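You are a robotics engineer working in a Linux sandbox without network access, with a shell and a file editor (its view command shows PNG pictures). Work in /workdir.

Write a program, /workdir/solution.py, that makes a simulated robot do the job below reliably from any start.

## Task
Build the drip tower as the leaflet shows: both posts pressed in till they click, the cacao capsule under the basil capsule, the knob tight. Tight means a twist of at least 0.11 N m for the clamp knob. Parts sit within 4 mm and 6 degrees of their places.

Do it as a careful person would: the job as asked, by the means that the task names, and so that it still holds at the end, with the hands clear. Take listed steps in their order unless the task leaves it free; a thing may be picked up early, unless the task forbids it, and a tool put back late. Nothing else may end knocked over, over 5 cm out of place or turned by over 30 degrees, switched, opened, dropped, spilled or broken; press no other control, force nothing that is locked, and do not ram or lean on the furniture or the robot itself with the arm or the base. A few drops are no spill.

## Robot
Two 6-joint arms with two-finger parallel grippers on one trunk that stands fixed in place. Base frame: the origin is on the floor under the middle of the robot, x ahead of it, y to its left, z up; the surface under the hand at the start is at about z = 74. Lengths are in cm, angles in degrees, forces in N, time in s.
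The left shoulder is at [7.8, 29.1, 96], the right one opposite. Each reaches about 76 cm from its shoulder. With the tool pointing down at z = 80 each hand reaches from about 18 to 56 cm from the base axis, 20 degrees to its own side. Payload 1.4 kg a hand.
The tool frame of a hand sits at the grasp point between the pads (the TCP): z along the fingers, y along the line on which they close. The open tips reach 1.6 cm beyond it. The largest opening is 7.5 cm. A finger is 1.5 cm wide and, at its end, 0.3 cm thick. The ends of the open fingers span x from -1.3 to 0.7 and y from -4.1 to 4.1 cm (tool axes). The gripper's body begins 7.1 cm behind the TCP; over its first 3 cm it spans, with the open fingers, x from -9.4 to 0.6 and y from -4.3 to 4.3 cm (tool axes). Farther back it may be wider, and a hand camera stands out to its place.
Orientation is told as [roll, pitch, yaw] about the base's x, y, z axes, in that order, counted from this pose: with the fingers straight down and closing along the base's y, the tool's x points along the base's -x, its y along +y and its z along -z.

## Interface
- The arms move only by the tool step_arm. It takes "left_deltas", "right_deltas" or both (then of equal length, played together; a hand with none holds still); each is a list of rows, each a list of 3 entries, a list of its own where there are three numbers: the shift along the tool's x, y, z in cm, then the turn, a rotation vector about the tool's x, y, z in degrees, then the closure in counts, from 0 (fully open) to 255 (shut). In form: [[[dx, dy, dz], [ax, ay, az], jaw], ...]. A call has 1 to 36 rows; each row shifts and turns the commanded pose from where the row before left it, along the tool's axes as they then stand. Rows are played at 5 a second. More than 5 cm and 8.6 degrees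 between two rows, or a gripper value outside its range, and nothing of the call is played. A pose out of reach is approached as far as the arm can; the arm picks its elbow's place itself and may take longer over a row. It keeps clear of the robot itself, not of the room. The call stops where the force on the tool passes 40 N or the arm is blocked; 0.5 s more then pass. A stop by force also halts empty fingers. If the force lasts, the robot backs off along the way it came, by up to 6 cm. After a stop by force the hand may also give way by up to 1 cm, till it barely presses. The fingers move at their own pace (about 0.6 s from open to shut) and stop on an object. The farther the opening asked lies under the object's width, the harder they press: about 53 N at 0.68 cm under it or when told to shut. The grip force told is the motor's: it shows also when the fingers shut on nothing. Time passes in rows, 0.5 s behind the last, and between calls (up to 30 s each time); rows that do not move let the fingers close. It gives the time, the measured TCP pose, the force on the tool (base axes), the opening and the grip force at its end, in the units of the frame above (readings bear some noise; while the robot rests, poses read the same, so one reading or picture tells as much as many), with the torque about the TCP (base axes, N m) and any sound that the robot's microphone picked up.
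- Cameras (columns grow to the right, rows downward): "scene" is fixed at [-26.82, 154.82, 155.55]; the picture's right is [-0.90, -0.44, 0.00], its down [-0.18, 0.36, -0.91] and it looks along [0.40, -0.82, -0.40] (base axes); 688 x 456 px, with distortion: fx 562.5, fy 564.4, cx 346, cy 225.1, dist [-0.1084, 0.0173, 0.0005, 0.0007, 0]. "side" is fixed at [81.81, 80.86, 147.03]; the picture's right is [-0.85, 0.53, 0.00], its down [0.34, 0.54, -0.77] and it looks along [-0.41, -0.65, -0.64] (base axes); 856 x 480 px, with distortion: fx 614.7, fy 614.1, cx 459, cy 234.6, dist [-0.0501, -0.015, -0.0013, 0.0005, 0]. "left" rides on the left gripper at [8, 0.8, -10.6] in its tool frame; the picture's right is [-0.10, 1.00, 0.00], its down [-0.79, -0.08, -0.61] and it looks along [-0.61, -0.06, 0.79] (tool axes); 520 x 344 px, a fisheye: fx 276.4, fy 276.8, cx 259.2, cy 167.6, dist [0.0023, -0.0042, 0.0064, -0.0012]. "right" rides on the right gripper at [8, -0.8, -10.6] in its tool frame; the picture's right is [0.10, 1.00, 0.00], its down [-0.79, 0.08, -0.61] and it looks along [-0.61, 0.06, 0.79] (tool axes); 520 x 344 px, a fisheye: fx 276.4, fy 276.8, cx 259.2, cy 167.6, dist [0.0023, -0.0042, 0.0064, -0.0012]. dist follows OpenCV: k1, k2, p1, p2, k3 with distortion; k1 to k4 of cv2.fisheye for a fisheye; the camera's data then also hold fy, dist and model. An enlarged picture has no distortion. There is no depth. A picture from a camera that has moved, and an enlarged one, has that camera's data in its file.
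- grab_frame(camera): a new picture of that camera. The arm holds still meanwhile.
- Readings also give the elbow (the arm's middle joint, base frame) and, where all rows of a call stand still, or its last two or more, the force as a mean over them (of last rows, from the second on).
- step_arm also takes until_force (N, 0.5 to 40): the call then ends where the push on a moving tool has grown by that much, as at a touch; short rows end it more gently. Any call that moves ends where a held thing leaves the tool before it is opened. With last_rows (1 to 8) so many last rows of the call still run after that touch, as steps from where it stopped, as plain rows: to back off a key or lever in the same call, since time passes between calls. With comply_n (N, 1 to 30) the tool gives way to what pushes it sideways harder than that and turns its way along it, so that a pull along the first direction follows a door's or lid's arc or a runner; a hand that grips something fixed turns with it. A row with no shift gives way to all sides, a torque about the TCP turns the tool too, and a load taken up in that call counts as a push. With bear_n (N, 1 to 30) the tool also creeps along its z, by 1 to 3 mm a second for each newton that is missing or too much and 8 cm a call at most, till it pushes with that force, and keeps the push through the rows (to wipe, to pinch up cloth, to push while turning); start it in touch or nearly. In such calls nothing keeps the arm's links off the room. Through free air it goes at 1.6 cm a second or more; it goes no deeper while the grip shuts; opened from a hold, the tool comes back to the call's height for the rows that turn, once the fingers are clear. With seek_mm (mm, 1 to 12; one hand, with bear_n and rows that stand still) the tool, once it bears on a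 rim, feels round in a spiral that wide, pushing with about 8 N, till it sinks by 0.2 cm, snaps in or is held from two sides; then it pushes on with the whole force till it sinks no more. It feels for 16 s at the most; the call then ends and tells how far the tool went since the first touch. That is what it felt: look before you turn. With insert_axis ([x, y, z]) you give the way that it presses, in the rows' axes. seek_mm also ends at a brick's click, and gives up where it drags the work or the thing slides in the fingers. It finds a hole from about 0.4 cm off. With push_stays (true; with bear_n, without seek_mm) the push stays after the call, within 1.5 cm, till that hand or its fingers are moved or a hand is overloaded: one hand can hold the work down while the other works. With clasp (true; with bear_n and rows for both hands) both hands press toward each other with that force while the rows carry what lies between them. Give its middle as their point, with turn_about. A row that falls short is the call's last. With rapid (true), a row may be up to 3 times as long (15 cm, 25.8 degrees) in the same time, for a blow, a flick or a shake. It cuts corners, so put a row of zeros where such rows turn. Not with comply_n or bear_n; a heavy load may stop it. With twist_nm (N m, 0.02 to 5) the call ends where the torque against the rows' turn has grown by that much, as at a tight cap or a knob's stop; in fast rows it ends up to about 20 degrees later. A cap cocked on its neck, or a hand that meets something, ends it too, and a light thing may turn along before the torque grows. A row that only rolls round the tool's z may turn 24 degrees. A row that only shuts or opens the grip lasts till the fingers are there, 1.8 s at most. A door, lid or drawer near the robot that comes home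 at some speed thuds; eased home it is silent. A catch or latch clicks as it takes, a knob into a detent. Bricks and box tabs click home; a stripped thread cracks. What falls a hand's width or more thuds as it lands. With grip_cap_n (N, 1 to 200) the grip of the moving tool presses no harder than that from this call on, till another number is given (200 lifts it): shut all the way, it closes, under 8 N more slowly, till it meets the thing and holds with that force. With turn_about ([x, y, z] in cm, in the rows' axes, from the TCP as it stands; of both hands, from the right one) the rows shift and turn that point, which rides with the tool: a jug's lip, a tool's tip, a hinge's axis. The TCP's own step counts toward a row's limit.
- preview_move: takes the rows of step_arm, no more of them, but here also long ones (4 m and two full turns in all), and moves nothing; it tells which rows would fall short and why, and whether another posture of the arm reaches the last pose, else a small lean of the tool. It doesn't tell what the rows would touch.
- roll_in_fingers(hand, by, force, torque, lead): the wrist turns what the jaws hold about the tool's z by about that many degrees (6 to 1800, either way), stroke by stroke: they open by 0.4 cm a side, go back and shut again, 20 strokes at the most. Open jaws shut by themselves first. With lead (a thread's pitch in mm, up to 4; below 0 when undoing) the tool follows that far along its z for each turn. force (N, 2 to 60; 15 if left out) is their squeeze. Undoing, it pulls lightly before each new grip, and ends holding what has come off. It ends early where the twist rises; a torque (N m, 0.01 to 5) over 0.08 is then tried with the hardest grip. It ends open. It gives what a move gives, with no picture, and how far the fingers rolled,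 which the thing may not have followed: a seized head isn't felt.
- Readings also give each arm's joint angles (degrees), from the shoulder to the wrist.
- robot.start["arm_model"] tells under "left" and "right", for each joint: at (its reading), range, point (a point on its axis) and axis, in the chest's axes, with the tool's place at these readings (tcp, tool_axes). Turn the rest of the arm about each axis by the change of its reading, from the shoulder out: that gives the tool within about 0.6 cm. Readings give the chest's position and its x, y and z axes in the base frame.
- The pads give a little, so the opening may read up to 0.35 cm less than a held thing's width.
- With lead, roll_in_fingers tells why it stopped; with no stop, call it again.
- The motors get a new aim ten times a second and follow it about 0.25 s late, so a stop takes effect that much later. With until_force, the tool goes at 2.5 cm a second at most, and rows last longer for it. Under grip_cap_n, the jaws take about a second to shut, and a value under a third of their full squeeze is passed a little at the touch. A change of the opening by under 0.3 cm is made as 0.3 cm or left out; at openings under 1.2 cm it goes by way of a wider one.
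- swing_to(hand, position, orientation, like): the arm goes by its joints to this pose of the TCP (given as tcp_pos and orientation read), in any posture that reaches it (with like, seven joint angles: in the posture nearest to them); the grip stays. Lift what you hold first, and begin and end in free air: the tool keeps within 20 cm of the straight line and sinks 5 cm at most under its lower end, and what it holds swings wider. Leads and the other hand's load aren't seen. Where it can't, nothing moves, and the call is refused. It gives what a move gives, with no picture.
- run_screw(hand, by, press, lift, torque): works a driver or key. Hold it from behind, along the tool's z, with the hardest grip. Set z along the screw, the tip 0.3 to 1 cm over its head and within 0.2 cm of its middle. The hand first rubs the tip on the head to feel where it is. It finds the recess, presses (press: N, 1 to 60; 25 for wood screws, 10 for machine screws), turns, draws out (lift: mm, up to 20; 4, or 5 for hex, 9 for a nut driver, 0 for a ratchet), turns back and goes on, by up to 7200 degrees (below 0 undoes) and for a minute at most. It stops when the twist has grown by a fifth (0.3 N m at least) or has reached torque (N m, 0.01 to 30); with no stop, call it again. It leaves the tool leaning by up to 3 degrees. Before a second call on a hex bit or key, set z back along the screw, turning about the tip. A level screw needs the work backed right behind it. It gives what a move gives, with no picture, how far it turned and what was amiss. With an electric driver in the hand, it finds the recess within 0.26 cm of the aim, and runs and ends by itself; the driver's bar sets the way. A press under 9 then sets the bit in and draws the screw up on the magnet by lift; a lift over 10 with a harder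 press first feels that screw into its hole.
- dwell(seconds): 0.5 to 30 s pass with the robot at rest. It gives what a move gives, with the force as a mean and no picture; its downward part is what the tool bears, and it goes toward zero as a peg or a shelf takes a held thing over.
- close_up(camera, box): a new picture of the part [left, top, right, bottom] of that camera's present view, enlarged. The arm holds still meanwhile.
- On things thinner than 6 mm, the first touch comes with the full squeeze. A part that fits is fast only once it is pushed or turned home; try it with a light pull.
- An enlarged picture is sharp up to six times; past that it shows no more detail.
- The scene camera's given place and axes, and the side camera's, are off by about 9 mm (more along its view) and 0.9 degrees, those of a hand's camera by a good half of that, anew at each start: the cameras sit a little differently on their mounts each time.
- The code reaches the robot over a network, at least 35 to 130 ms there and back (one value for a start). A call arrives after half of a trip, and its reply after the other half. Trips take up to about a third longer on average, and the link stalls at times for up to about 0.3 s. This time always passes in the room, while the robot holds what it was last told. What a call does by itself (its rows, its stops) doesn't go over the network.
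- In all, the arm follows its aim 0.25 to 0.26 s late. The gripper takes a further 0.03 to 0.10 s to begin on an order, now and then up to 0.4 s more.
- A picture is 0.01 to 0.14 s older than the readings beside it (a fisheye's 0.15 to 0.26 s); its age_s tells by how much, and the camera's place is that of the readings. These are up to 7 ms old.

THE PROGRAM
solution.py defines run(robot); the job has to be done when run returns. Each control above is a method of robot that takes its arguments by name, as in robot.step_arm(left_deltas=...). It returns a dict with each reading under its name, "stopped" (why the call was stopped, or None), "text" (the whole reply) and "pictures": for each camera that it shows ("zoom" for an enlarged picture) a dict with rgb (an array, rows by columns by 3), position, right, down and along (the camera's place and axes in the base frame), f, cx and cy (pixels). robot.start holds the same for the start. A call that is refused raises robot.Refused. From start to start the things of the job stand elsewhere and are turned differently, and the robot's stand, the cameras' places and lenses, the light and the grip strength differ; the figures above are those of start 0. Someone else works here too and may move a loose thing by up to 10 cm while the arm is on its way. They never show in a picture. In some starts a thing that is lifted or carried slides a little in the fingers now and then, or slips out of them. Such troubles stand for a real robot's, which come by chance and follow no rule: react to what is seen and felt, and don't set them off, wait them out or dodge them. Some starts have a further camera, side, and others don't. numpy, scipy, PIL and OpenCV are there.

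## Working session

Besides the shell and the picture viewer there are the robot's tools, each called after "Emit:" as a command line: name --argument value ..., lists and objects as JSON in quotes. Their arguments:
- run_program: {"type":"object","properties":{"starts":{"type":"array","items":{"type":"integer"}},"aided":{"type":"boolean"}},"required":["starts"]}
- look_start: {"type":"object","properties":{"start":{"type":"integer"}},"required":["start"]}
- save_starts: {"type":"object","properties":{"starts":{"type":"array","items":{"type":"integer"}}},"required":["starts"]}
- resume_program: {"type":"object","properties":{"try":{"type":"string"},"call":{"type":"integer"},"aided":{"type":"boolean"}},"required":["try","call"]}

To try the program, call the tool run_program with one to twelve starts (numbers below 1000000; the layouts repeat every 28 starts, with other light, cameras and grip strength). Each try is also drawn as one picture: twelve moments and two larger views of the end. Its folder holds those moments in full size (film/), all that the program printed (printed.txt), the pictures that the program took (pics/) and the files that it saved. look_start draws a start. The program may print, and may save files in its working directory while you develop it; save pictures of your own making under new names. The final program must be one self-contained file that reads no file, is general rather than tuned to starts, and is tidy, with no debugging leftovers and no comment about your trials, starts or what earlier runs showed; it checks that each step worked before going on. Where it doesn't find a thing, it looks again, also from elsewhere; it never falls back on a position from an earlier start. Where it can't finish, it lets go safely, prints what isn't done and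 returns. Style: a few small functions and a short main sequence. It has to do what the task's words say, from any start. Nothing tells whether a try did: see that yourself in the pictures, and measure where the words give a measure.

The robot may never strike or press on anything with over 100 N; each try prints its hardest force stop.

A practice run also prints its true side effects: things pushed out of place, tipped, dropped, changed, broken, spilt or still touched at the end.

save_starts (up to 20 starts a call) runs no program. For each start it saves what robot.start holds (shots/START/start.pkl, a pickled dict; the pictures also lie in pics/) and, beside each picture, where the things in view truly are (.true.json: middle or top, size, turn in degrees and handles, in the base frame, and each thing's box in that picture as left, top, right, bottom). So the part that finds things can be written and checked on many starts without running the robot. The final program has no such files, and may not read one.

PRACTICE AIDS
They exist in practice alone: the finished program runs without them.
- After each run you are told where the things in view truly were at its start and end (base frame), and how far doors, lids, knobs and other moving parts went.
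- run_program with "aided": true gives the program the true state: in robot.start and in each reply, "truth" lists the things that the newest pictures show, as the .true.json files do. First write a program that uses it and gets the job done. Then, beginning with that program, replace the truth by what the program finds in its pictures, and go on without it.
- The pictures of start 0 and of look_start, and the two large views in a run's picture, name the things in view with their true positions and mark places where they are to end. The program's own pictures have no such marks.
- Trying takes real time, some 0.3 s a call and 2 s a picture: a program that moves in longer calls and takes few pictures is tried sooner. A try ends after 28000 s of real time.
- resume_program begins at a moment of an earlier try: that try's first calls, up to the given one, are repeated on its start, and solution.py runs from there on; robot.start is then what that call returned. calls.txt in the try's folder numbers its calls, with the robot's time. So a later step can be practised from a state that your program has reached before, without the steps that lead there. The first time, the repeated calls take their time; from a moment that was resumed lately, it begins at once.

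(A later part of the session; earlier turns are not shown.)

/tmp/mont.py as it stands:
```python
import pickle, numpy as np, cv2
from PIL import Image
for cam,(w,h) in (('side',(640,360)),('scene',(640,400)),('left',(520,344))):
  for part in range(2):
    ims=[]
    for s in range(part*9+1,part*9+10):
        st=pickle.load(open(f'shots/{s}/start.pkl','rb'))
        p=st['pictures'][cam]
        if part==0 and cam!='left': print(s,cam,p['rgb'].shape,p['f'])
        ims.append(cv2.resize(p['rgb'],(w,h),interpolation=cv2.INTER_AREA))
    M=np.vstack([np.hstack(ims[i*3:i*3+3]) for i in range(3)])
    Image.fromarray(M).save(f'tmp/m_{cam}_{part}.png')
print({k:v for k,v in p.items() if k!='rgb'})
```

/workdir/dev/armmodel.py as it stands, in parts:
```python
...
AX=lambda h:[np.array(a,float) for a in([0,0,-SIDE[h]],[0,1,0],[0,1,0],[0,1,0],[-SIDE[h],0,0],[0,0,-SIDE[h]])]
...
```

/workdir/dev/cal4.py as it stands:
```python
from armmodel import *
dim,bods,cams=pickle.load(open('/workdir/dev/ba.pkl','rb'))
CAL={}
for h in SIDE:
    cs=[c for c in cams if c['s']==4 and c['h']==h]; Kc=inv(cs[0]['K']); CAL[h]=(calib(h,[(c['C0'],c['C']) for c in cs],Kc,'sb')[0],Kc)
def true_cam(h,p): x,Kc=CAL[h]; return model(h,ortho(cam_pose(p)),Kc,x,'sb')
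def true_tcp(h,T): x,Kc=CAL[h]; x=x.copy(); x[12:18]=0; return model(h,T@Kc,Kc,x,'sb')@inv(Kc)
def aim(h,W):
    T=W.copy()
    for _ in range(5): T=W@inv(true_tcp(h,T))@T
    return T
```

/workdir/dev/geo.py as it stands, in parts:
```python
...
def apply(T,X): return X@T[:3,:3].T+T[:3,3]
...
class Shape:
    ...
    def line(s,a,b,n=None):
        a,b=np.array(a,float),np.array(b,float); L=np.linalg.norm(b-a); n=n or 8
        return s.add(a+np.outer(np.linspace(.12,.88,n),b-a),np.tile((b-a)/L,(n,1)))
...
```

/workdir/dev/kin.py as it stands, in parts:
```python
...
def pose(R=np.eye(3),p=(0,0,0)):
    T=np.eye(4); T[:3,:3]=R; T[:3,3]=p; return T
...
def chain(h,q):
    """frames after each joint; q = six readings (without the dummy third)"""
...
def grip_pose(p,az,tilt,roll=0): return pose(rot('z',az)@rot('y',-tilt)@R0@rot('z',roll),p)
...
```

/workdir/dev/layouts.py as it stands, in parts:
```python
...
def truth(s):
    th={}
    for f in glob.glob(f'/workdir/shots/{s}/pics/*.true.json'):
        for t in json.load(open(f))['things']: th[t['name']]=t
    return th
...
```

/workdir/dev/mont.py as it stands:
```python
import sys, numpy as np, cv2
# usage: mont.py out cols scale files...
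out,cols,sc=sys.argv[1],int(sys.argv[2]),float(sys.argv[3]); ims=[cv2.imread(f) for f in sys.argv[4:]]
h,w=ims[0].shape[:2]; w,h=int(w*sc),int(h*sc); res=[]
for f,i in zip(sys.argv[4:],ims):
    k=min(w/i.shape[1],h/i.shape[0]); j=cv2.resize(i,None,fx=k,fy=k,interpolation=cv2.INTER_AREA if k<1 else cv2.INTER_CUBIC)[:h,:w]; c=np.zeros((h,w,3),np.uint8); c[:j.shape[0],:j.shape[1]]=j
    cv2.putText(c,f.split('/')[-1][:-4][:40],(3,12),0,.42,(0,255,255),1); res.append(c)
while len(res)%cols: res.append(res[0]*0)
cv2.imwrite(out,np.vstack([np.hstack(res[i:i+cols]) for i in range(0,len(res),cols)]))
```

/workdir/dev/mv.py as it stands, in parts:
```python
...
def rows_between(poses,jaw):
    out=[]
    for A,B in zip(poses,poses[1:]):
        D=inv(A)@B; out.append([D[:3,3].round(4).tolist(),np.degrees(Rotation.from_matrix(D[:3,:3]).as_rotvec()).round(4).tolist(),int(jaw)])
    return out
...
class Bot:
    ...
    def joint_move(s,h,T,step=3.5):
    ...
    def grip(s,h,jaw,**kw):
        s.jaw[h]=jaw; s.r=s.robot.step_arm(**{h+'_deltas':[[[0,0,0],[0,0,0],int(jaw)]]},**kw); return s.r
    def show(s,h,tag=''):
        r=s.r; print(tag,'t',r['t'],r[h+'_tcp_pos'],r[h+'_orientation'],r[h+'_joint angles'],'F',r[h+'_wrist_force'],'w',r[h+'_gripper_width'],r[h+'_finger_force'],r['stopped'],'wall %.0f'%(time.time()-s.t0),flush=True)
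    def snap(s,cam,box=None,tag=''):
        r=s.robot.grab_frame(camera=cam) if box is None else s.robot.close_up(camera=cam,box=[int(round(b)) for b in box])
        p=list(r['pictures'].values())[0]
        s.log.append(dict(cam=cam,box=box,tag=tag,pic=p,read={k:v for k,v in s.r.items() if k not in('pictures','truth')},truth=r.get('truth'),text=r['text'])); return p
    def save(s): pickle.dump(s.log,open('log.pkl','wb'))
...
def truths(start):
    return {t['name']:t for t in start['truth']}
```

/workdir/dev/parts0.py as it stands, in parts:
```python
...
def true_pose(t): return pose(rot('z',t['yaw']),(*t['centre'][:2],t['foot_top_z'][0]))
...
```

```bash
cd /workdir/dev; python3 layouts.py; ls -la ../runs/002_start0/pics ../runs/003_start0/pics | head -60
```

```text
../runs/002_start0/pics:
total 7216
drwxr-xr-x 2 agent agent   4096 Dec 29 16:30 .
drwxr-xr-x 4 agent agent   4096 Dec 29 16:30 ..
-rw-r--r-- 1 agent agent    273 Jan  1  1970 000_left.json
-rw-r--r-- 1 agent agent 225831 Jan  1  1970 000_left.png
-rw-r--r-- 1 agent agent    273 Jan  1  1970 000_right.json
-rw-r--r-- 1 agent agent 226189 Jan  1  1970 000_right.png
-rw-r--r-- 1 agent agent    275 Jan  1  1970 000_scene.json
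-rw-r--r-- 1 agent agent 419833 Jan  1  1970 000_scene.png
-rw-r--r-- 1 agent agent    275 Jan  1  1970 000_side.json
-rw-r--r-- 1 agent agent 591805 Jan  1  1970 000_side.png
-rw-r--r-- 1 agent agent    198 Jan  1  1970 001_zoom.json
-rw-r--r-- 1 agent agent 457034 Jan  1  1970 001_zoom.png
-rw-r--r-- 1 agent agent    197 Jan  1  1970 002_zoom.json
-rw-r--r-- 1 agent agent 459489 Jan  1  1970 002_zoom.png
-rw-r--r-- 1 agent agent    198 Jan  1  1970 003_zoom.json
-rw-r--r-- 1 agent agent 460128 Jan  1  1970 003_zoom.png
-rw-r--r-- 1 agent agent    198 Jan  1  1970 004_zoom.json
-rw-r--r-- 1 agent agent 473639 Jan  1  1970 004_zoom.png
-rw-r--r-- 1 agent agent    198 Jan  1  1970 005_zoom.json
-rw-r--r-- 1 agent agent 475532 Jan  1  1970 005_zoom.png
-rw-r--r-- 1 agent agent    198 Jan  1  1970 006_zoom.json
-rw-r--r-- 1 agent agent 447144 Jan  1  1970 006_zoom.png
-rw-r--r-- 1 agent agent    198 Jan  1  1970 007_zoom.json
-rw-r--r-- 1 agent agent 405023 Jan  1  1970 007_zoom.png
-rw-r--r-- 1 agent agent    197 Jan  1  1970 008_zoom.json
-rw-r--r-- 1 agent agent 555562 Jan  1  1970 008_zoom.png
-rw-r--r-- 1 agent agent    196 Jan  1  1970 009_zoom.json
-rw-r--r-- 1 agent agent 520458 Jan  1  1970 009_zoom.png
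-rw-r--r-- 1 agent agent    198 Jan  1  1970 010_zoom.json
-rw-r--r-- 1 agent agent 551764 Jan  1  1970 010_zoom.png
-rw-r--r-- 1 agent agent    197 Jan  1  1970 011_zoom.json
-rw-r--r-- 1 agent agent 533868 Jan  1  1970 011_zoom.png
-rw-r--r-- 1 agent agent    197 Jan  1  1970 012_zoom.json
-rw-r--r-- 1 agent agent 474776 Jan  1  1970 012_zoom.png

../runs/003_start0/pics:
total 1464
drwxr-xr-x 2 agent agent   4096 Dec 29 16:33 .
drwxr-xr-x 4 agent agent   4096 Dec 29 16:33 ..
-rw-r--r-- 1 agent agent    273 Jan  1  1970 000_left.json
-rw-r--r-- 1 agent agent 225831 Jan  1  1970 000_left.png
-rw-r--r-- 1 agent agent    273 Jan  1  1970 000_right.json
-rw-r--r-- 1 agent agent 226189 Jan  1  1970 000_right.png
-rw-r--r-- 1 agent agent    275 Jan  1  1970 000_scene.json
-rw-r--r-- 1 agent agent 419833 Jan  1  1970 000_scene.png
-rw-r--r-- 1 agent agent    275 Jan  1  1970 000_side.json
-rw-r--r-- 1 agent agent 591805 Jan  1  1970 000_side.png
```

View /workdir/tmp/a.png

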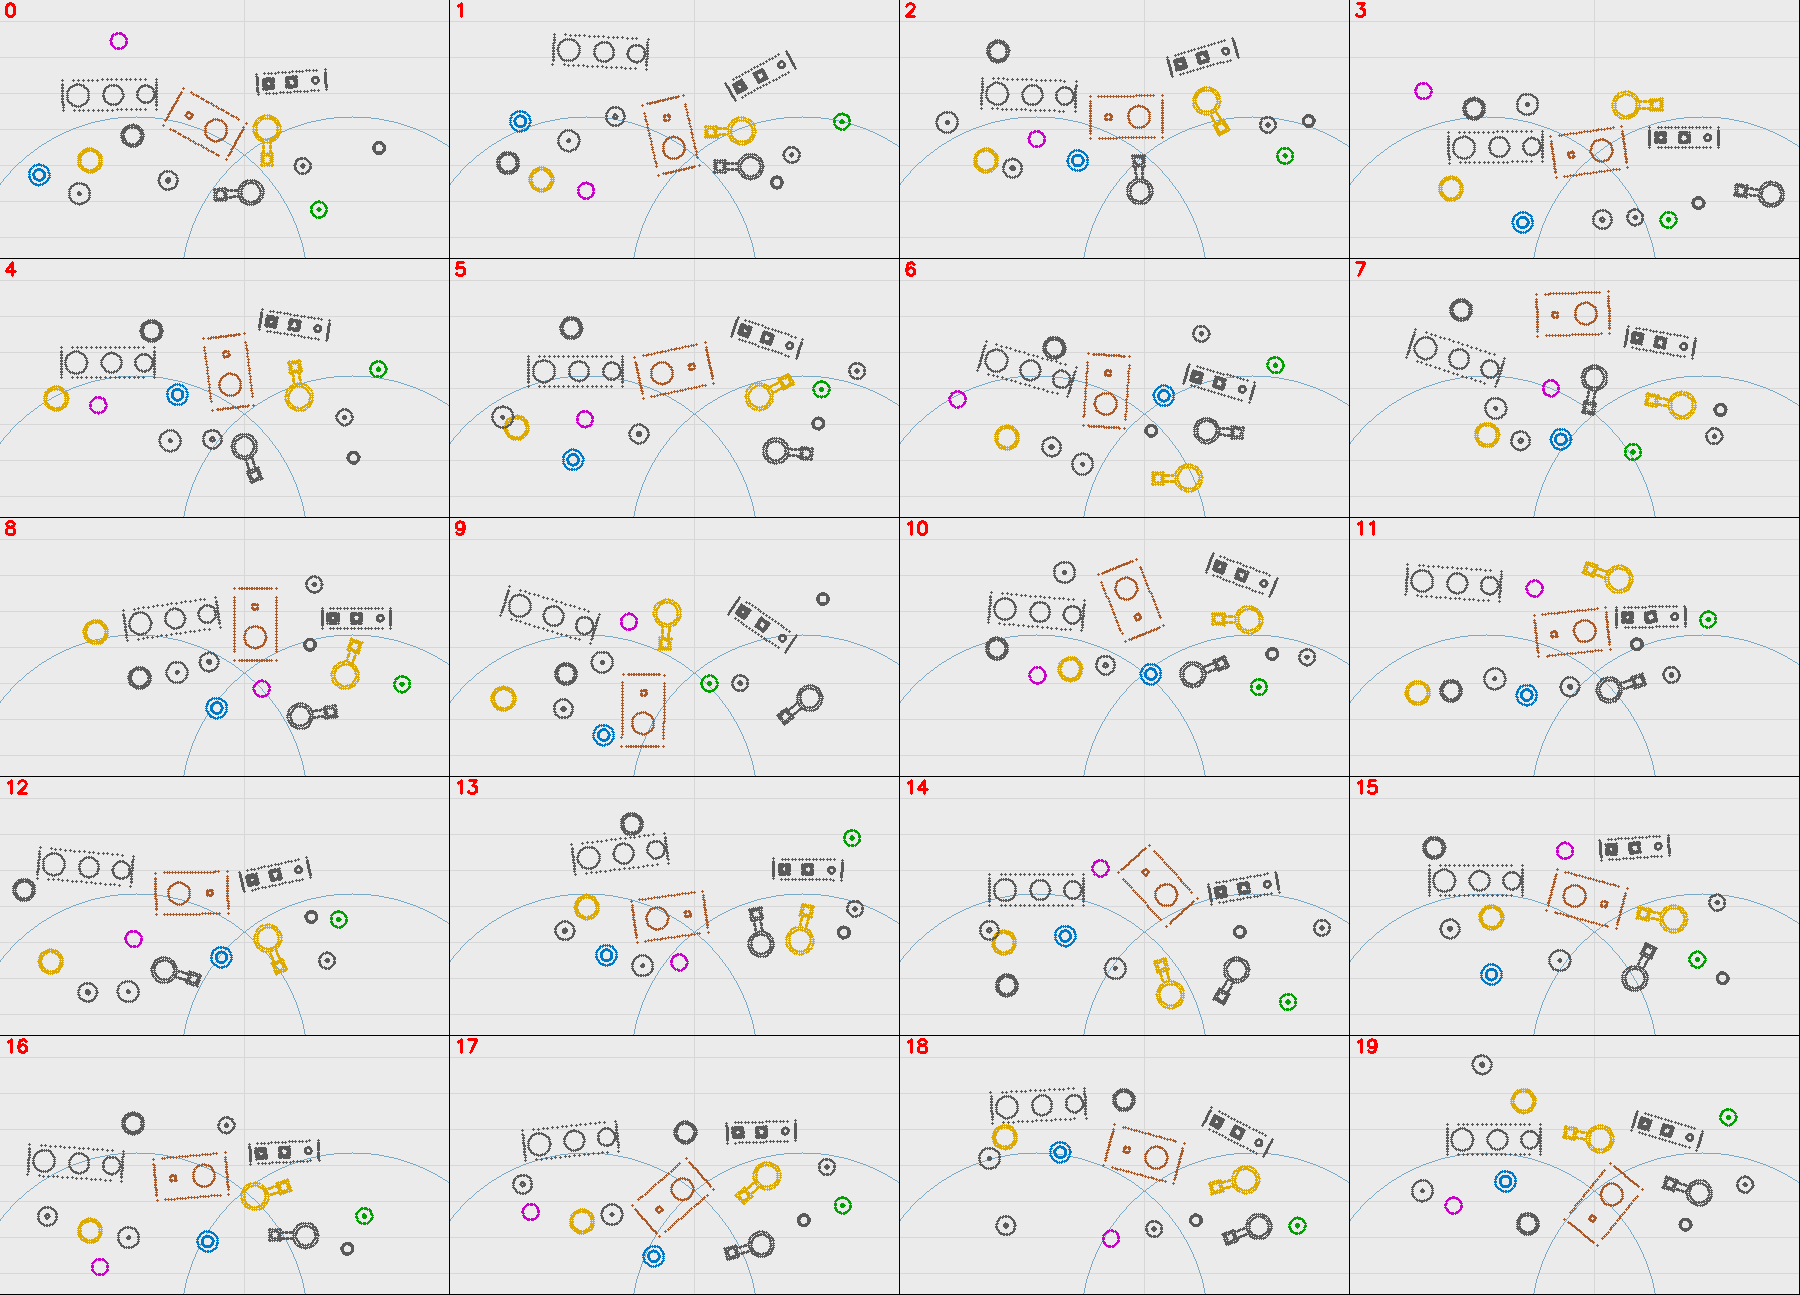

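```bash
cd /workdir/dev; python3 -c "
from layouts import *
for n,t in truth(4).items(): print(n,t['centre'],t['size'],t['yaw'],t['foot_top_z'])
from cal4 import *
for h in SIDE: print(CAL[h][0].round(2))
"; cat ../solution.py
```

```text
tower base [54.6, 4.5, 75.5] [20.0, 11.6, 3.0] -173.0 [74.0, 77.0]
small flask [48.3, 18.7, 77.2] [5.8, 5.8, 6.5] -19.0 [74.0, 80.5]
drip funnel [57.2, 28.0, 79.1] [5.0, 5.0, 3.1] -90.0 [77.6, 80.7]
small ring arm [30.8, -1.0, 74.8] [13.6, 7.0, 1.6] 20.0 [74.0, 75.6]
large ring arm [50.7, -14.7, 74.8] [13.9, 7.6, 1.6] -172.0 [74.0, 75.6]
infusion glass [66.0, 25.9, 77.4] [6.0, 6.0, 6.9] 65.0 [74.0, 80.9]
stem filter [45.4, 40.7, 77.6] [4.4, 4.4, 7.3] -148.0 [74.0, 81.3]
cacao capsule [42.0, -27.7, 75.1] [4.4, 4.4, 2.2] -114.0 [74.0, 76.1]
basil capsule [55.4, -37.1, 75.1] [4.4, 4.4, 2.2] -146.0 [74.0, 76.1]
drip spreader [35.9, 9.0, 74.8] [5.3, 5.3, 1.6] -85.0 [74.0, 75.6]
rum reservoir [47.2, 52.4, 77.7] [6.6, 6.6, 7.4] 30.0 [74.0, 81.4]
reservoir lid [35.5, 20.7, 74.8] [5.8, 5.8, 1.6] -146.0 [74.0, 75.6]
valve needle [66.6, -20.3, 78.5] [1.8, 1.8, 8.0] -99.0 [74.5, 82.5]
long post [68.6, -7.4, 84.0] [2.8, 2.8, 15.2] -99.0 [76.4, 91.6]
short post [67.6, -13.8, 83.0] [2.8, 2.8, 13.1] -99.0 [76.5, 89.6]
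clamp knob [30.8, -30.2, 75.3] [3.2, 3.2, 2.6] 38.0 [74.0, 76.6]
[-0.68  0.27  0.7   0.07 -2.18  1.06 -0.    0.32  0.06  0.35  1.01  0.
 -0.29 -0.2  -0.15 -0.4   0.03  0.07  0.31  0.21 -0.09  0.23 -1.19  0.07]
[-0.65 -0.42  0.18  3.05 -2.16  2.32 -0.    0.43 -0.17  0.49  1.24  0.
  0.14  0.5   0.61 -0.1  -0.04  0.    1.17 -0.35 -0.32 -0.39 -0.31 -0.07]
import sys; sys.path.insert(0,'/workdir/dev')
from cal4 import *
def run(robot):
    b=Bot(robot)
    try:
        b.joint_move('left',grip_pose((32,25,100),-20,20))
        b.joint_move('right',aim('right',grip_pose((34,-20,93),0,0)))
        b.joint_move('left',aim('left',grip_pose((36,14,103),-90,38)))
        for az in (0,90,-90,45):
            b.joint_move('right',aim('right',grip_pose((34,-20,93),az,0)))
            for jaw in (0,255):
                b.r=b.robot.dwell(seconds=.5); b.grip('right',jaw); b.show('right')
                p=b.snap('left',None,f'full{az}_{jaw}'); u=proj(p,[34,-20,99],true_cam('left',p)); print(u)
                b.snap('left',np.clip([u[0]-85,u[1]-85,u[0]+85,u[1]+85],0,[520,344,520,344]),f'z{az}_{jaw}')
                u=proj(p,[34,-20,94],true_cam('left',p)); b.snap('left',np.clip([u[0]-40,u[1]-40,u[0]+40,u[1]+40],0,[520,344,520,344]),f'tip{az}_{jaw}')
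        for jaw in (0,64,128,192,230,255):
            b.grip('right',jaw); b.show('right'); b.snap('right',None,f'own{jaw}'); b.snap('right',[160,100,360,240],f'ownz{jaw}')
    finally: b.save()
```

```bash
cd /workdir; cat > solution.py <<'E'
import sys; sys.path.insert(0,'/workdir/dev')
from cal4 import *
from parts0 import true_pose
def run(robot):
    b=Bot(robot); h='right'
    def tr(n):
        r=robot.grab_frame(camera='scene'); t=truths(r).get(n); print(n,t and (t['centre'],t['yaw'],t.get('tilt'),t['foot_top_z'])); return true_pose(t)
    def site(p,az,tilt): return grip_pose(p,az,tilt)@pose(p=(-.1,0,-1.45))
    try:
        B=tr('tower base')
        p=apply(B,np.array([3.53,4.4,2.55]))
        W=site(p,7,20); up=pose(p=(0,0,6))
        b.joint_move('left',grip_pose((36,25,100),-50,35))
        b.jaw[h]=100; b.joint_move(h,aim(h,up@W)); b.line(h,aim(h,W),until_force=10); b.show(h,'down'); b.snap(h); b.snap('left')
        b.grip(h,255); b.show(h,'shut'); tr('tower base')
        W2=pose(p=(-4.5,-3,0.))@W; b.line(h,aim(h,W2),step=.7); b.show(h,'drag'); tr('tower base'); b.snap(h)
        c=W2[:3,3]; W3=pose(p=c)@pose(rot('z',20))@pose(p=-c)@W2; b.line(h,aim(h,W3),step=.7); b.show(h,'turn'); tr('tower base'); b.snap(h)
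        b.r=robot.dwell(seconds=1); b.show(h)
        b.line(h,aim(h,pose(p=(0,0,1.5))@W3),step=.5); b.show(h,'lift'); tr('tower base'); b.line(h,aim(h,W3),step=.5)
        b.grip(h,100); b.line(h,aim(h,pose(p=(0,0,16))@W3)); B=tr('tower base')
        P=tr('long post'); W=site(apply(P,np.array([0,0,9.5])),-9,50); print(ik(h,W))
        b.jaw[h]=80; b.joint_move(h,aim(h,pose(p=(-6,0,3))@W)); b.line(h,aim(h,W)); b.snap(h); b.grip(h,255); b.show(h,'post'); P=tr('long post')
        G=inv(P)@W; b.line(h,aim(h,pose(p=(0,0,5))@W)); b.show(h,'lifted'); tr('long post')
        for k in range(4):
            S=B@pose(rot('z',90*k),(-4.98,0,.85)); 
            if abs(np.degrees(np.arctan2(*(S@G)[1::-1,2]))-27)<45: break
        W=pose(p=(0,0,3))@S@G; b.line(h,aim(h,pose(p=(0,0,2))@W)); b.line(h,aim(h,W))
        for i in range(2):
            P=tr('long post'); W=pose(p=np.r_[S[:2,3]-P[:2,3],0])@W; b.line(h,aim(h,W))
        tr('long post'); b.snap('left'); b.snap(h)
        b.line(h,aim(h,pose(p=(0,0,-3.2))@W),step=.3,until_force=8); b.show(h,'touch'); print(b.r['text'][:300]); tr('long post')
        ax=(b.tcp(h)[:3,:3].T@[0,0,-1]).tolist()
        for f in(10,20,30):
            b.r=robot.step_arm(right_deltas=[[[0,0,0],[0,0,0],255]]*8,bear_n=f,insert_axis=ax); b.show(h,'bear'); print(b.r['text']); tr('long post')
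        b.grip(h,80); b.line(h,b.tcp(h)@pose(p=(0,0,-8))); tr('long post'); tr('tower base')
    finally: b.save()
E
```

```text
(no output)
```

Emit:
run_program --starts '[4]' --aided true

```text
start 4: the program crashed; ended at 26 s after 27 calls; force stops 0; side effects: dt post low is still touched; picture: runs/009_start4/film.png
truly, at the start (base frame, cm): tower base middle [54.6, 4.5, 75.5], turned -173.0 degrees; small flask middle [48.3, 18.7, 77.2], turned -19.0 degrees; drip funnel middle [57.2, 28.0, 79.1], turned -90.0 degrees; small ring arm middle [30.8, -1.0, 74.8], turned 20.0 degrees; large ring arm middle [50.7, -14.7, 74.8], turned -172.0 degrees; infusion glass middle [66.0, 25.9, 77.4], turned 65.0 degrees; stem filter middle [45.4, 40.7, 77.6], turned -148.0 degrees; cacao capsule middle [42.0, -27.7, 75.1], turned -114.0 degrees; basil capsule middle [55.4, -37.1, 75.1], turned -146.0 degrees; drip spreader middle [35.9, 9.0, 74.8], turned -85.0 degrees; rum reservoir middle [47.2, 52.4, 77.7], turned 30.0 degrees; reservoir lid middle [35.5, 20.7, 74.8], turned -146.0 degrees; valve needle middle [66.6, -20.3, 78.5], turned -99.0 degrees; long post middle [68.6, -7.4, 84.0], turned -99.0 degrees; short post middle [67.6, -13.8, 83.0], turned -99.0 degrees; clamp knob middle [30.8, -30.2, 75.3], turned 38.0 degrees
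truly, at the end (base frame, cm): tower base middle [52.9, 3.2, 75.5], turned -171.0 degrees; small flask middle [48.3, 18.7, 77.2], turned -19.0 degrees; drip funnel middle [57.2, 28.0, 79.1], turned -90.0 degrees; small ring arm middle [30.8, -1.0, 74.8], turned 20.0 degrees; large ring arm middle [50.7, -14.7, 74.8], turned -172.0 degrees; infusion glass middle [66.0, 25.9, 77.4], turned 65.0 degrees; stem filter middle [45.4, 40.7, 77.6], turned -148.0 degrees; cacao capsule middle [42.0, -27.7, 75.1], turned -114.0 degrees; basil capsule middle [55.4, -37.1, 75.1], turned -146.0 degrees; drip spreader middle [35.9, 9.0, 74.8], turned -85.0 degrees; rum reservoir middle [47.2, 52.4, 77.7], turned 30.0 degrees; reservoir lid middle [35.5, 20.7, 74.8], turned -146.0 degrees; valve needle middle [66.6, -20.3, 78.5], turned -99.0 degrees; long post middle [68.7, -7.3, 84.0], turned -99.0 degrees; short post middle [67.6, -13.8, 83.0], turned -99.0 degrees; clamp knob middle [30.8, -30.2, 75.3], turned 38.0 degrees
0.9, 20.8, 102.0, 25.7] F [10.7, 8.5, -1.2] w 2.8 50.2 None wall 9
tower base ([53.5, 3.7, 75.5], -173.0, 0, [74.0, 77.0])
STOP stopped in row 5 (right hand): the held thing left the tool; the commanded pose is now the measured one
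turn t 13.5 [44.73, -3.97, 78.64] [-3.2, -18.1, 24.3] [35.3, 46.5, 0.0, 83.9, 32.4, 96.5, 10.5] F [-0.2, 0.7, -0.5] w 0.0 36.9 stopped in row 5 (right hand): the held thing left the tool; the commanded pose is now the measured one wall 12
tower base ([52.9, 3.2, 75.5], -171.0, 0, [74.0, 77.0])
 t 15.2 [44.72, -3.97, 78.63] [-3.2, -18.0, 24.3] [35.3, 46.5, 0.0, 83.9, 32.4, 96.5, 10.5] F [0.9, -0.1, 0.1] w 0.0 36.6 None wall 14
lift t 17.1 [46.59, -2.38, 79.93] [-2.3, -23.1, 29.8] [35.3, 45.9, 0.0, 82.8, 28.6, 94.4, 5.0] F [4.7, 2.9, -0.5] w 0.0 36.4 None wall 15
tower base ([52.9, 3.2, 75.5], -171.0, 0, [74.0, 77.0])
tower base ([52.9, 3.2, 75.5], -171.0, 0, [74.0, 77.0])
long post ([68.6, -7.4, 84.0], -99.0, 0, [76.4, 91.6])
[ 25.15428363  70.01439258  30.99595839  34.38742771 115.47233113
  23.56146983]
post t 26.1 [67.25, -6.29, 88.29] [-1.3, -53.7, -8.0] [26.8, 65.5, 0.0, 38.9, 28.0, 118.6, 22.6] F [10.1, 5.5, 0.8] w 2.76 49.9 None wall 22
long post ([68.7, -7.3, 84.0], -99.0, 0, [76.4, 91.6])
Traceback (most recent call last):
  File "solution.py", line 23, in run
    G=inv(P)@W; b.line(h,aim(h,pose(p=(0,0,5))@W)); b.show(h,'lifted'); tr('long post')
                         ~~~^^^^^^^^^^^^^^^^^^^^^
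  File "/workdir/dev/cal4.py", line 10, in aim
    for _ in range(5): T=W@inv(true_tcp(h,T))@T
                               ~~~~~~~~^^^^^
  File "/workdir/dev/cal4.py", line 7, in true_tcp
    def true_tcp(h,T): x,Kc=CAL[h]; x=x.copy(); x[12:18]=0; return model(h,T@Kc,Kc,x,'sb')@inv(Kc)
                                                                   ~~~~~^^^^^^^^^^^^^^^^^^
  File "/workdir/dev/armmodel.py", line 8, in model
    q=ik(h,C0@inv(Kc)); dq=x[:6]+x[6:12]*levers(h,q)/30*('s' in mode)
                                         ~~~~~~^^^^^
  File "/workdir/dev/armmodel.py", line 5, in levers
    F=chain(h,q); c=apply(F[5],np.array([0,0,7.]))
  File "/workdir/dev/kin.py", line 15, in chain
    T1=pose(rot('z',-s*q[0]),(6,30*s,96))
                       ~^^^
TypeError: 'NoneType' object is not subscriptable
```

```bash
cd /workdir; head -20 runs/009_start4/printed.txt; ls runs/009_start4/pics; python3 dev/mont.py tmp/a.png 2 1.3 runs/009_start4/pics/*right.png runs/009_start4/pics/*3_left.png
```

```text
tower base ([54.6, 4.5, 75.5], -173.0, 0, [74.0, 77.0])
down t 8.2 [51.03, 0.71, 78.86] [-0.9, -23.5, 9.5] [35.7, 61.1, 0.0, 56.4, 41.5, 101.0, 24.4] F [1.1, 1.1, 0.0] w 4.6 0.0 None wall 5
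shut t 9.2 [51.08, 0.88, 78.85] [-0.4, -23.8, 9.3] [35.8, 61.0, 0.0, 56.7, 40.9, 100.7, 24.6] F [-2.1, -0.7, 1.2] w 2.84 50.2 None wall 7
tower base ([54.6, 4.5, 75.5], -173.0, 0, [74.0, 77.0])
drag t 11.4 [49.65, -0.11, 79.2] [3.2, -31.3, 6.4] [36.1, 49.1, 0.0, 80.9, 20.8, 102.0, 25.7] F [10.7, 8.5, -1.2] w 2.8 50.2 None wall 9
tower base ([53.5, 3.7, 75.5], -173.0, 0, [74.0, 77.0])
STOP stopped in row 5 (right hand): the held thing left the tool; the commanded pose is now the measured one
turn t 13.5 [44.73, -3.97, 78.64] [-3.2, -18.1, 24.3] [35.3, 46.5, 0.0, 83.9, 32.4, 96.5, 10.5] F [-0.2, 0.7, -0.5] w 0.0 36.9 stopped in row 5 (right hand): the held thing left the tool; the commanded pose is now the measured one wall 12
tower base ([52.9, 3.2, 75.5], -171.0, 0, [74.0, 77.0])
 t 15.2 [44.72, -3.97, 78.63] [-3.2, -18.0, 24.3] [35.3, 46.5, 0.0, 83.9, 32.4, 96.5, 10.5] F [0.9, -0.1, 0.1] w 0.0 36.6 None wall 14
lift t 17.1 [46.59, -2.38, 79.93] [-2.3, -23.1, 29.8] [35.3, 45.9, 0.0, 82.8, 28.6, 94.4, 5.0] F [4.7, 2.9, -0.5] w 0.0 36.4 None wall 15
tower base ([52.9, 3.2, 75.5], -171.0, 0, [74.0, 77.0])
tower base ([52.9, 3.2, 75.5], -171.0, 0, [74.0, 77.0])
long post ([68.6, -7.4, 84.0], -99.0, 0, [76.4, 91.6])
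[ 25.15428363  70.01439258  30.99595839  34.38742771 115.47233113
  23.56146983]
post t 26.1 [67.25, -6.29, 88.29] [-1.3, -53.7, -8.0] [26.8, 65.5, 0.0, 38.9, 28.0, 118.6, 22.6] F [10.1, 5.5, 0.8] w 2.76 49.9 None wall 22
long post ([68.7, -7.3, 84.0], -99.0, 0, [76.4, 91.6])
Traceback (most recent call last):
000_left.json
000_left.png
000_right.json
000_right.png
000_scene.json
000_scene.png
000_side.json
000_side.png
001_scene.json
001_scene.png
006_right.json
006_right.png
007_left.json
007_left.png
009_scene.json
009_scene.png
011_scene.json
011_scene.png
012_right.json
012_right.png
014_scene.json
014_scene.png
015_right.json
015_right.png
018_scene.json
018_scene.png
022_scene.json
022_scene.png
023_scene.json
023_scene.png
026_right.json
026_right.png
028_scene.json
028_scene.png[ WARN:0@0.036] global loadsave.cpp:275 findDecoder imread_('runs/009_start4/pics/*3_left.png'): can't open/read file: check file path/integrity
Traceback (most recent call last):
  File "/workdir/dev/mont.py", line 6, in <module>
    k=min(w/i.shape[1],h/i.shape[0]); j=cv2.resize(i,None,fx=k,fy=k,interpolation=cv2.INTER_AREA if k<1 else cv2.INTER_CUBIC)[:h,:w]; c=np.zeros((h,w,3),np.uint8); c[:j.shape[0],:j.shape[1]]=j
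            ^^^^^^^
AttributeError: 'NoneType' object has no attribute 'shape'
```

View /workdir/tmp/a.png

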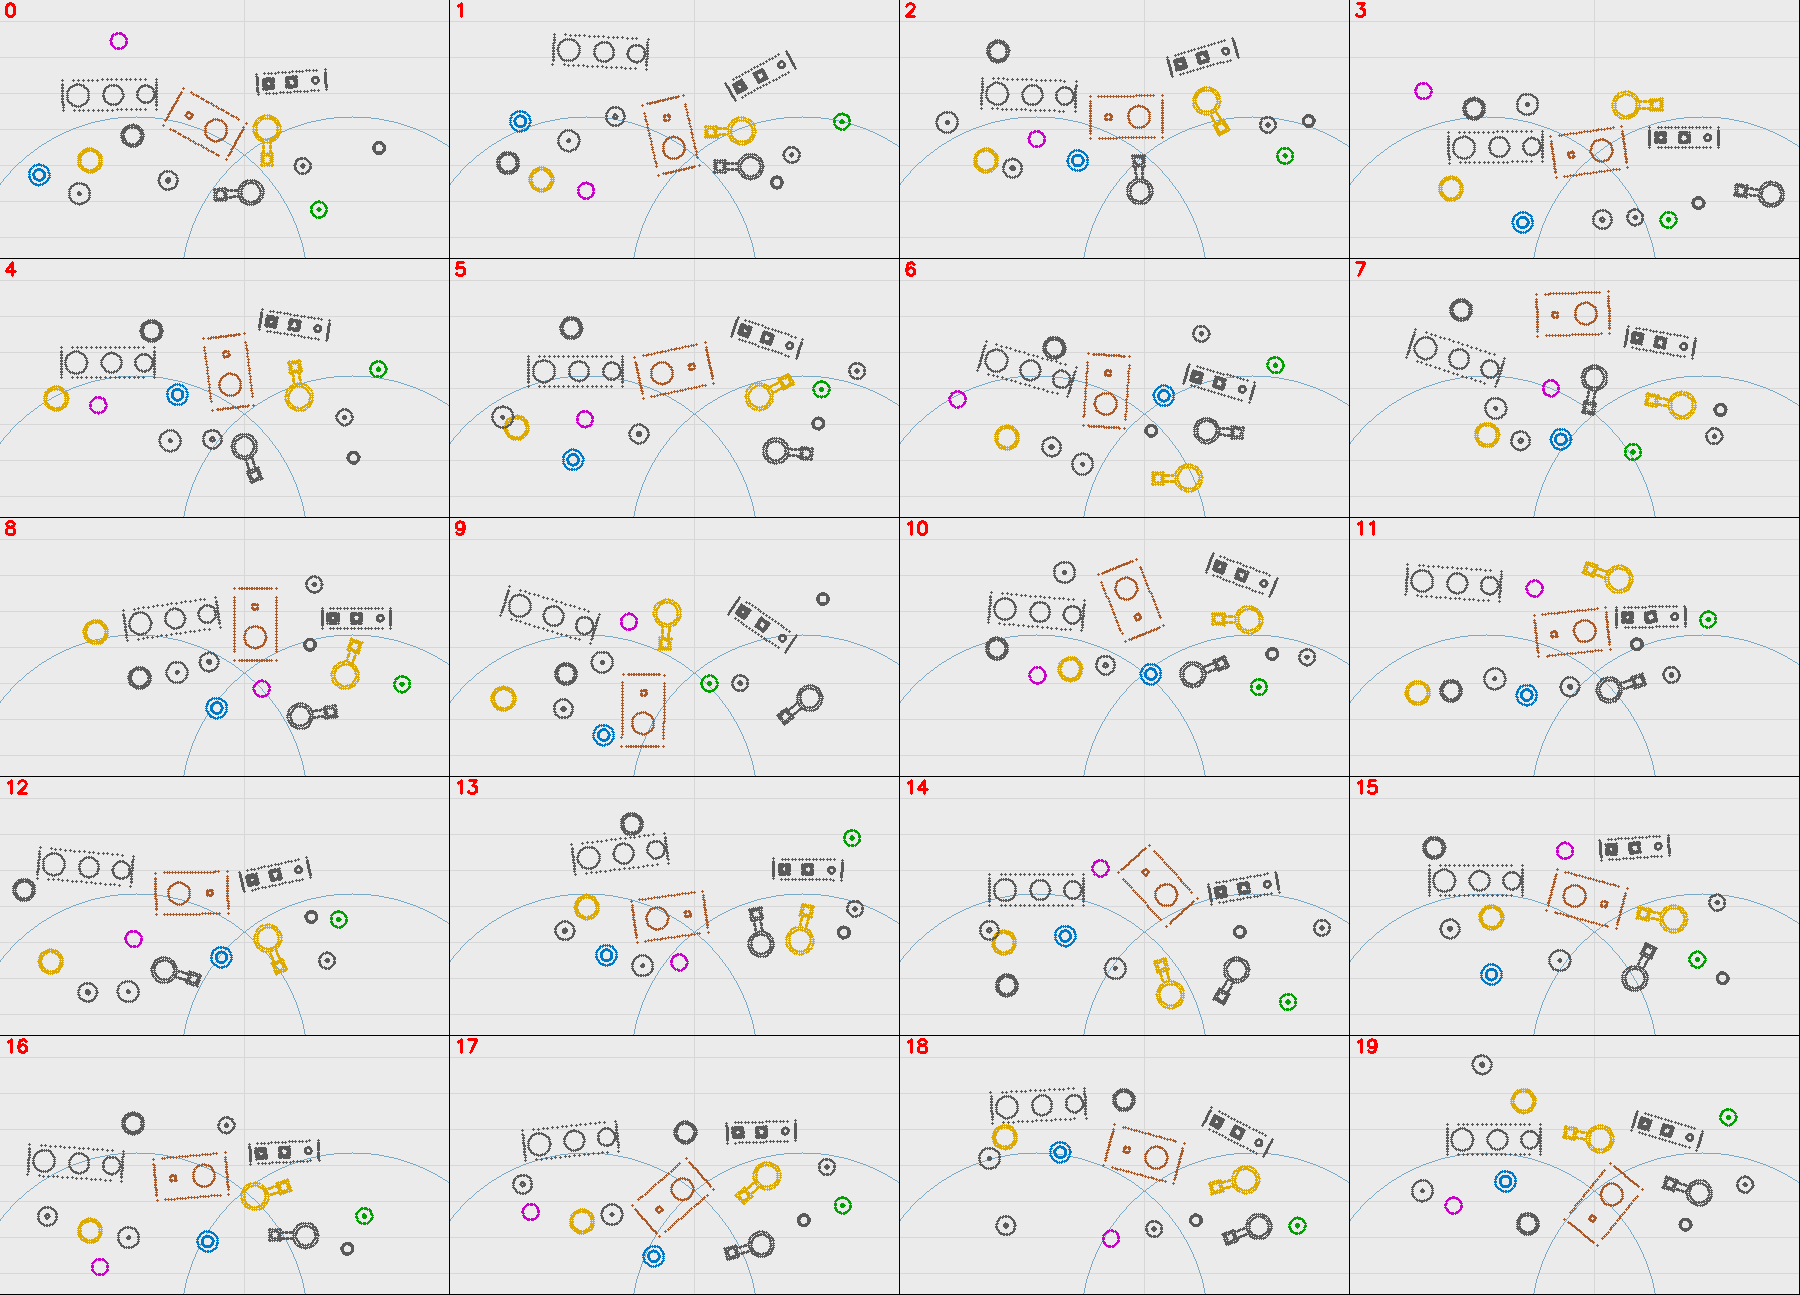

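```bash
cd /workdir
cat > dev/bot2.py <<'E'
from cal4 import *
from parts0 import true_pose
np.set_printoptions(precision=2,suppress=True,linewidth=190)
def jac(h,q):
    F=chain(h,q); p=F[6][:3,3]; A=[T[:3,:3]@a for T,a in zip(F,AX(h))]
    return np.array([np.r_[np.cross(a,p-T[:3,3])/100,a] for T,a in zip(F,A)]).T
class Bot2(Bot):
    def __init__(s,robot):
        super().__init__(robot); s.cmd={h:s.tcp(h) for h in SIDE}; s.data=[]
    def q(s,h): return ik(h,s.tcp(h))
    def run(s,h,P,**kw):
        rows=rows_between([s.cmd[h]]+P,s.jaw[h])
        for i in range(0,len(rows),36):
            s.r=s.robot.step_arm(**{h+'_deltas':rows[i:i+36]},**kw); s.cmd[h]=P[min(i+35,len(P)-1)]
            if s.r['stopped']: print('STOP',s.r['stopped']); s.cmd[h]=s.tcp(h); break
        q=s.q(h); qc=ik(h,s.cmd[h]); tau=jac(h,q).T@np.r_[s.r[h+'_wrist_force'],s.r[h+'_moment']]
        s.data.append((h,q,qc,tau,s.r['t']))
    def goq(s,h,qb,step=3.5,**kw):
        qa=ik(h,s.cmd[h]); n=1
        while True:
            P=[fk(h,qa+(qb-qa)*u) for u in np.linspace(0,1,n+1)]; g=np.max([gap(a,b) for a,b in zip(P,P[1:])],0)
            if g[0]<step and g[1]<2*step: break
            n+=1
        s.run(h,P[1:],**kw)
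    def go(s,h,W,step=3.5,**kw): s.goq(h,ik(h,aim(h,W)),step,**kw)
    def tell(s,h,tag):
        _,q,qc,tau,t=s.data[-1]; r=s.r; print(tag.ljust(6),'dq',qc-q,'tau',tau,'F',r[h+'_wrist_force'],'w',r[h+'_gripper_width'],r[h+'_finger_force'],'tip',apply(true_tcp(h,s.tcp(h)),np.array([.1,0,1.45])),flush=True)
    def tr(s,n):
        r=s.robot.grab_frame(camera='scene'); t=truths(r).get(n); print('   ',n,t and (t['centre'],t['yaw'],t.get('tilt'),t['foot_top_z'])); return t and true_pose(t)
    def save(s): super().save(); pickle.dump(s.data,open('data.pkl','wb'))
def site(p,az,tilt): return grip_pose(p,az,tilt)@pose(p=(-.1,0,-1.45))
def up(z): return pose(p=(0,0,z))
E
cat > solution.py <<'E'
import sys; sys.path.insert(0,'/workdir/dev')
from bot2 import *
def run(robot):
    b=Bot2(robot); h='right'
    try:
        B=b.tr('tower base'); p=apply(B,np.array([3.53,0,2.62])); W=site(p,15,25)
        b.go('left',grip_pose((36,25,100),-50,35)); b.tell('left','look')
        b.jaw[h]=110; b.go(h,up(8)@W); b.tell(h,'above'); b.go(h,up(1)@W,1); b.tell(h,'near')
        for z in(0,-.5,-1,-2,-1,0): b.go(h,up(z)@W,.5); b.tell(h,f'z{z}')
        b.snap(h); b.jaw[h]=0; b.run(h,[b.cmd[h]]*5); b.tell(h,'open'); b.snap(h); b.snap('left'); b.tr('tower base')
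        q0=b.q(h); W=true_tcp(h,b.tcp(h)); c=W[:3,3].copy(); bias=ik(h,b.cmd[h])-q0
        for k in range(1,25):
            u=min(k/8,1); a=np.clip((k-8)*3,0,39)
            Wk=pose(p=c+u*np.array([-4.5,-2.5,0]))@pose(rot('z',a))@pose(p=-c)@W; qk=ik(h,aim(h,Wk))
            b.goq(h,qk+bias,.6); b.tell(h,f'k{k}'); bias=bias+.7*(qk-b.q(h))
            if k%4==0: b.tr('tower base')
            if b.r['stopped'] or b.r[h+'_gripper_width']>6.5: break
        b.snap(h); b.snap('left'); b.goq(h,b.q(h),1); b.tell(h,'relax'); b.jaw[h]=110; b.run(h,[b.cmd[h]]*3); b.go(h,up(10)@true_tcp(h,b.tcp(h))); b.tr('tower base')
    finally: b.save()
E
```

```text
(no output)
```

Emit:
run_program --starts '[4]' --aided true

```text
start 4: the program ran to its end; ended at 39 s after 37 calls; force stops 0; side effects: none; picture: runs/010_start4/film.png
truly, at the start (base frame, cm): tower base middle [54.6, 4.5, 75.5], turned -173.0 degrees; small flask middle [48.3, 18.7, 77.2], turned -19.0 degrees; drip funnel middle [57.2, 28.0, 79.1], turned -90.0 degrees; small ring arm middle [30.8, -1.0, 74.8], turned 20.0 degrees; large ring arm middle [50.7, -14.7, 74.8], turned -172.0 degrees; infusion glass middle [66.0, 25.9, 77.4], turned 65.0 degrees; stem filter middle [45.4, 40.7, 77.6], turned -148.0 degrees; cacao capsule middle [42.0, -27.7, 75.1], turned -114.0 degrees; basil capsule middle [55.4, -37.1, 75.1], turned -146.0 degrees; drip spreader middle [35.9, 9.0, 74.8], turned -85.0 degrees; rum reservoir middle [47.2, 52.4, 77.7], turned 30.0 degrees; reservoir lid middle [35.5, 20.7, 74.8], turned -146.0 degrees; valve needle middle [66.6, -20.3, 78.5], turned -99.0 degrees; long post middle [68.6, -7.4, 84.0], turned -99.0 degrees; short post middle [67.6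, -13.8, 83.0], turned -99.0 degrees; clamp knob middle [30.8, -30.2, 75.3], turned 38.0 degrees
truly, at the end (base frame, cm): tower base middle [49.9, 1.6, 75.5], turned -167.0 degrees; small flask middle [48.3, 18.7, 77.2], turned -19.0 degrees; drip funnel middle [57.2, 28.0, 79.1], turned -90.0 degrees; small ring arm middle [30.8, -1.0, 74.8], turned 20.0 degrees; large ring arm middle [50.7, -14.7, 74.8], turned -172.0 degrees; infusion glass middle [66.0, 25.9, 77.4], turned 65.0 degrees; stem filter middle [45.4, 40.7, 77.6], turned -148.0 degrees; cacao capsule middle [42.0, -27.7, 75.1], turned -114.0 degrees; basil capsule middle [55.4, -37.1, 75.1], turned -146.0 degrees; drip spreader middle [35.9, 9.0, 74.8], turned -85.0 degrees; rum reservoir middle [47.2, 52.4, 77.7], turned 30.0 degrees; reservoir lid middle [35.5, 20.7, 74.8], turned -146.0 degrees; valve needle middle [66.6, -20.3, 78.5], turned -99.0 degrees; long post middle [68.6, -7.4, 84.0], turned -99.0 degrees; short post middle [67.6, -13.8, 83.0], turned -99.0 degrees; clamp knob middle [30.8, -30.2, 75.3], turned 38.0 degrees
 -0.9] w 4.32 0.1 tip [51.17  4.09 76.72]
open   dq [-0.06  0.32 -0.36  0.4  -0.22  0.01] tau [-0.23 -0.01  0.61  0.62  0.12 -0.05] F [-2.3, -2.3, 0.9] w 5.32 0.0 tip [51.17  4.11 76.77]
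    tower base ([54.6, 4.5, 75.5], -173.0, 0, [74.0, 77.0])
k1     dq [ 0.   -0.25  0.55  1.14 -0.53  0.19] tau [ 0.96 -0.06 -1.21 -1.05 -0.06  0.04] F [4.0, 5.5, -1.2] w 5.32 0.1 tip [51.2   4.07 76.82]
k2     dq [-0.05 -0.76  1.06  3.3  -1.11  0.52] tau [ 0.38  0.34 -1.78 -1.74  0.16 -0.08] F [7.6, 6.9, -3.1] w 5.32 0.1 tip [51.12  4.12 76.86]
k3     dq [-0.07 -1.03  1.    6.07 -1.5   1.27] tau [ 0.54  0.46 -1.45 -1.51  0.13 -0.2 ] F [6.0, 5.7, -3.2] w 5.36 0.2 tip [50.71  3.92 76.86]
k4     dq [ 0.18 -0.9   0.74  7.73 -1.18  1.39] tau [-0.32  1.31 -2.2  -2.56  0.11 -0.12] F [11.2, 7.7, -6.7] w 5.4 0.2 tip [49.84  3.36 76.97]
    tower base ([53.5, 3.8, 75.5], -172.0, 0, [74.0, 77.0])
k5     dq [ 0.2  -0.8   0.65  8.43 -0.94  1.4 ] tau [ 0.11  1.03 -0.75 -1.12  0.05 -0.16] F [4.7, 3.6, -4.0] w 5.44 0.2 tip [48.81  2.92 76.95]
k6     dq [ 0.37 -0.8   1.03  8.5  -0.54  1.2 ] tau [-0.56  0.82 -2.56 -2.66  0.19 -0.11] F [11.1, 7.1, -6.0] w 5.44 0.0 tip [48.14  2.52 77.02]
k7     dq [ 0.48 -0.53  0.77  8.95 -0.37  1.03] tau [-0.27  0.21 -1.95 -1.82  0.09 -0.1 ] F [7.3, 4.8, -3.4] w 5.44 0.1 tip [47.45  2.07 76.99]
k8     dq [ 0.54 -0.44  0.84  9.06 -0.42  0.62] tau [-0.29 -0.43 -2.28 -1.89  0.1  -0.08] F [6.9, 4.4, -2.2] w 5.44 0.0 tip [46.87  1.71 76.97]
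    tower base ([50.6, 2.1, 75.5], -173.0, 0, [74.0, 77.0])
k9     dq [ 0.48 -0.4   1.07  8.36 -1.23 -2.  ] tau [-0.62  0.15 -1.44 -1.39  0.11  0.39] F [5.1, 3.3, -2.7] w 5.44 0.1 tip [46.67  1.61 76.93]
k10    dq [ 0.59 -0.16  1.15  6.83 -1.8  -3.62] tau [-0.99 -0.62 -0.97 -0.68  0.18  0.5 ] F [2.4, 0.6, 0.2] w 5.44 0.1 tip [46.37  1.22 76.91]
k11    dq [ 0.78  0.24  0.99  5.37 -2.34 -5.24] tau [-1.49 -1.31 -1.59 -0.99  0.42  0.82] F [3.1, 0.8, 1.2] w 5.44 0.2 tip [46.25  1.02 76.92]
k12    dq [ 0.9   0.62  0.87  4.06 -2.7  -5.78] tau [-1.71 -1.15 -1.46 -0.92  0.39  0.94] F [3.2, 0.6, 1.0] w 5.44 0.0 tip [46.23  1.04 76.94]
    tower base ([50.0, 1.5, 75.5], -167.0, 0, [74.0, 77.0])
k13    dq [ 0.99  1.22  1.27  2.33 -3.02 -1.48] tau [-1.4  -2.09 -1.52 -0.52  0.4   0.05] F [2.4, -1.3, 3.9] w 7.48 0.1 tip [46.54  0.91 77.35]
relax  dq [ 0.09  0.29 -0.06 -0.01  0.13  0.08] tau [-0.15 -0.45 -0.64 -0.35  0.05  0.01] F [1.4, 0.8, 0.5] w 7.52 0.0 tip [46.61  0.91 77.56]
    tower base ([49.9, 1.6, 75.5], -167.0, 0, [74.0, 77.0])
```

```bash
cd /workdir; head -12 runs/010_start4/printed.txt; python3 dev/mont.py tmp/a.png 3 1.1 $(ls runs/010_start4/pics/*right.png | tail -3) $(ls runs/010_start4/pics/*left.png | tail -2)
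```

```text
    tower base ([54.6, 4.5, 75.5], -173.0, 0, [74.0, 77.0])
look   dq [-0.25 -0.17 -0.01  0.14 -0.14 -0.22] tau [-0.14 -0.61 -1.7  -1.    0.   -0.09] F [3.7, -0.3, 2.9] w 7.52 0.0 tip [36.51 24.32 98.67]
above  dq [ 0.04  0.23 -0.35  0.34 -0.   -0.1 ] tau [-0.05 -0.53 -1.9  -2.02 -0.08  0.21] F [7.1, 5.6, -0.4] w 4.32 0.0 tip [51.15  4.07 84.68]
near   dq [ 0.06  0.43  0.04 -0.03  0.02 -0.05] tau [ 0.15 -1.31 -1.49 -0.94 -0.04  0.09] F [2.8, 2.6, 1.4] w 4.32 0.1 tip [51.23  4.13 78.05]
z0     dq [-0.    0.48 -0.14  0.12  0.04 -0.01] tau [ 0.17 -0.5  -0.2   0.05 -0.06  0.02] F [-0.5, 0.0, 1.1] w 4.32 0.0 tip [51.18  4.17 77.  ]
z-0.5  dq [ 0.02  0.59 -0.08 -0.05  0.05  0.01] tau [-0.14 -1.73 -1.15 -0.36  0.1  -0.02] F [0.9, 0.4, 3.0] w 4.32 0.4 tip [51.19  4.16 76.62]
z-1    dq [-0.01  1.04  0.14 -0.67 -0.09 -0.01] tau [ 0.17 -1.87 -1.45 -0.61  0.02  0.01] F [1.4, 1.5, 2.9] w 4.32 0.1 tip [51.21  4.15 76.6 ]
z-2    dq [-0.02  1.91  0.58 -1.94 -0.27  0.08] tau [ 0.22 -3.71 -1.68  0.03  0.09 -0.  ] F [-2.0, -1.0, 7.6] w 4.32 0.2 tip [51.24  4.12 76.52]
z-1    dq [-0.05  1.16 -0.09 -0.42 -0.32  0.07] tau [ 0.02 -0.86 -0.15  0.28  0.09 -0.11] F [-1.2, -1.0, 2.2] w 4.32 0.2 tip [51.25  4.13 76.62]
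z0     dq [-0.08  0.37 -0.61  0.65 -0.36  0.  ] tau [-0.21  0.53  0.39  0.13  0.04  0.  ] F [-0.2, -0.6, -0.9] w 4.32 0.1 tip [51.17  4.09 76.72]
open   dq [-0.06  0.32 -0.36  0.4  -0.22  0.01] tau [-0.23 -0.01  0.61  0.62  0.12 -0.05] F [-2.3, -2.3, 0.9] w 5.32 0.0 tip [51.17  4.11 76.77]
    tower base ([54.6, 4.5, 75.5], -173.0, 0, [74.0, 77.0])
```

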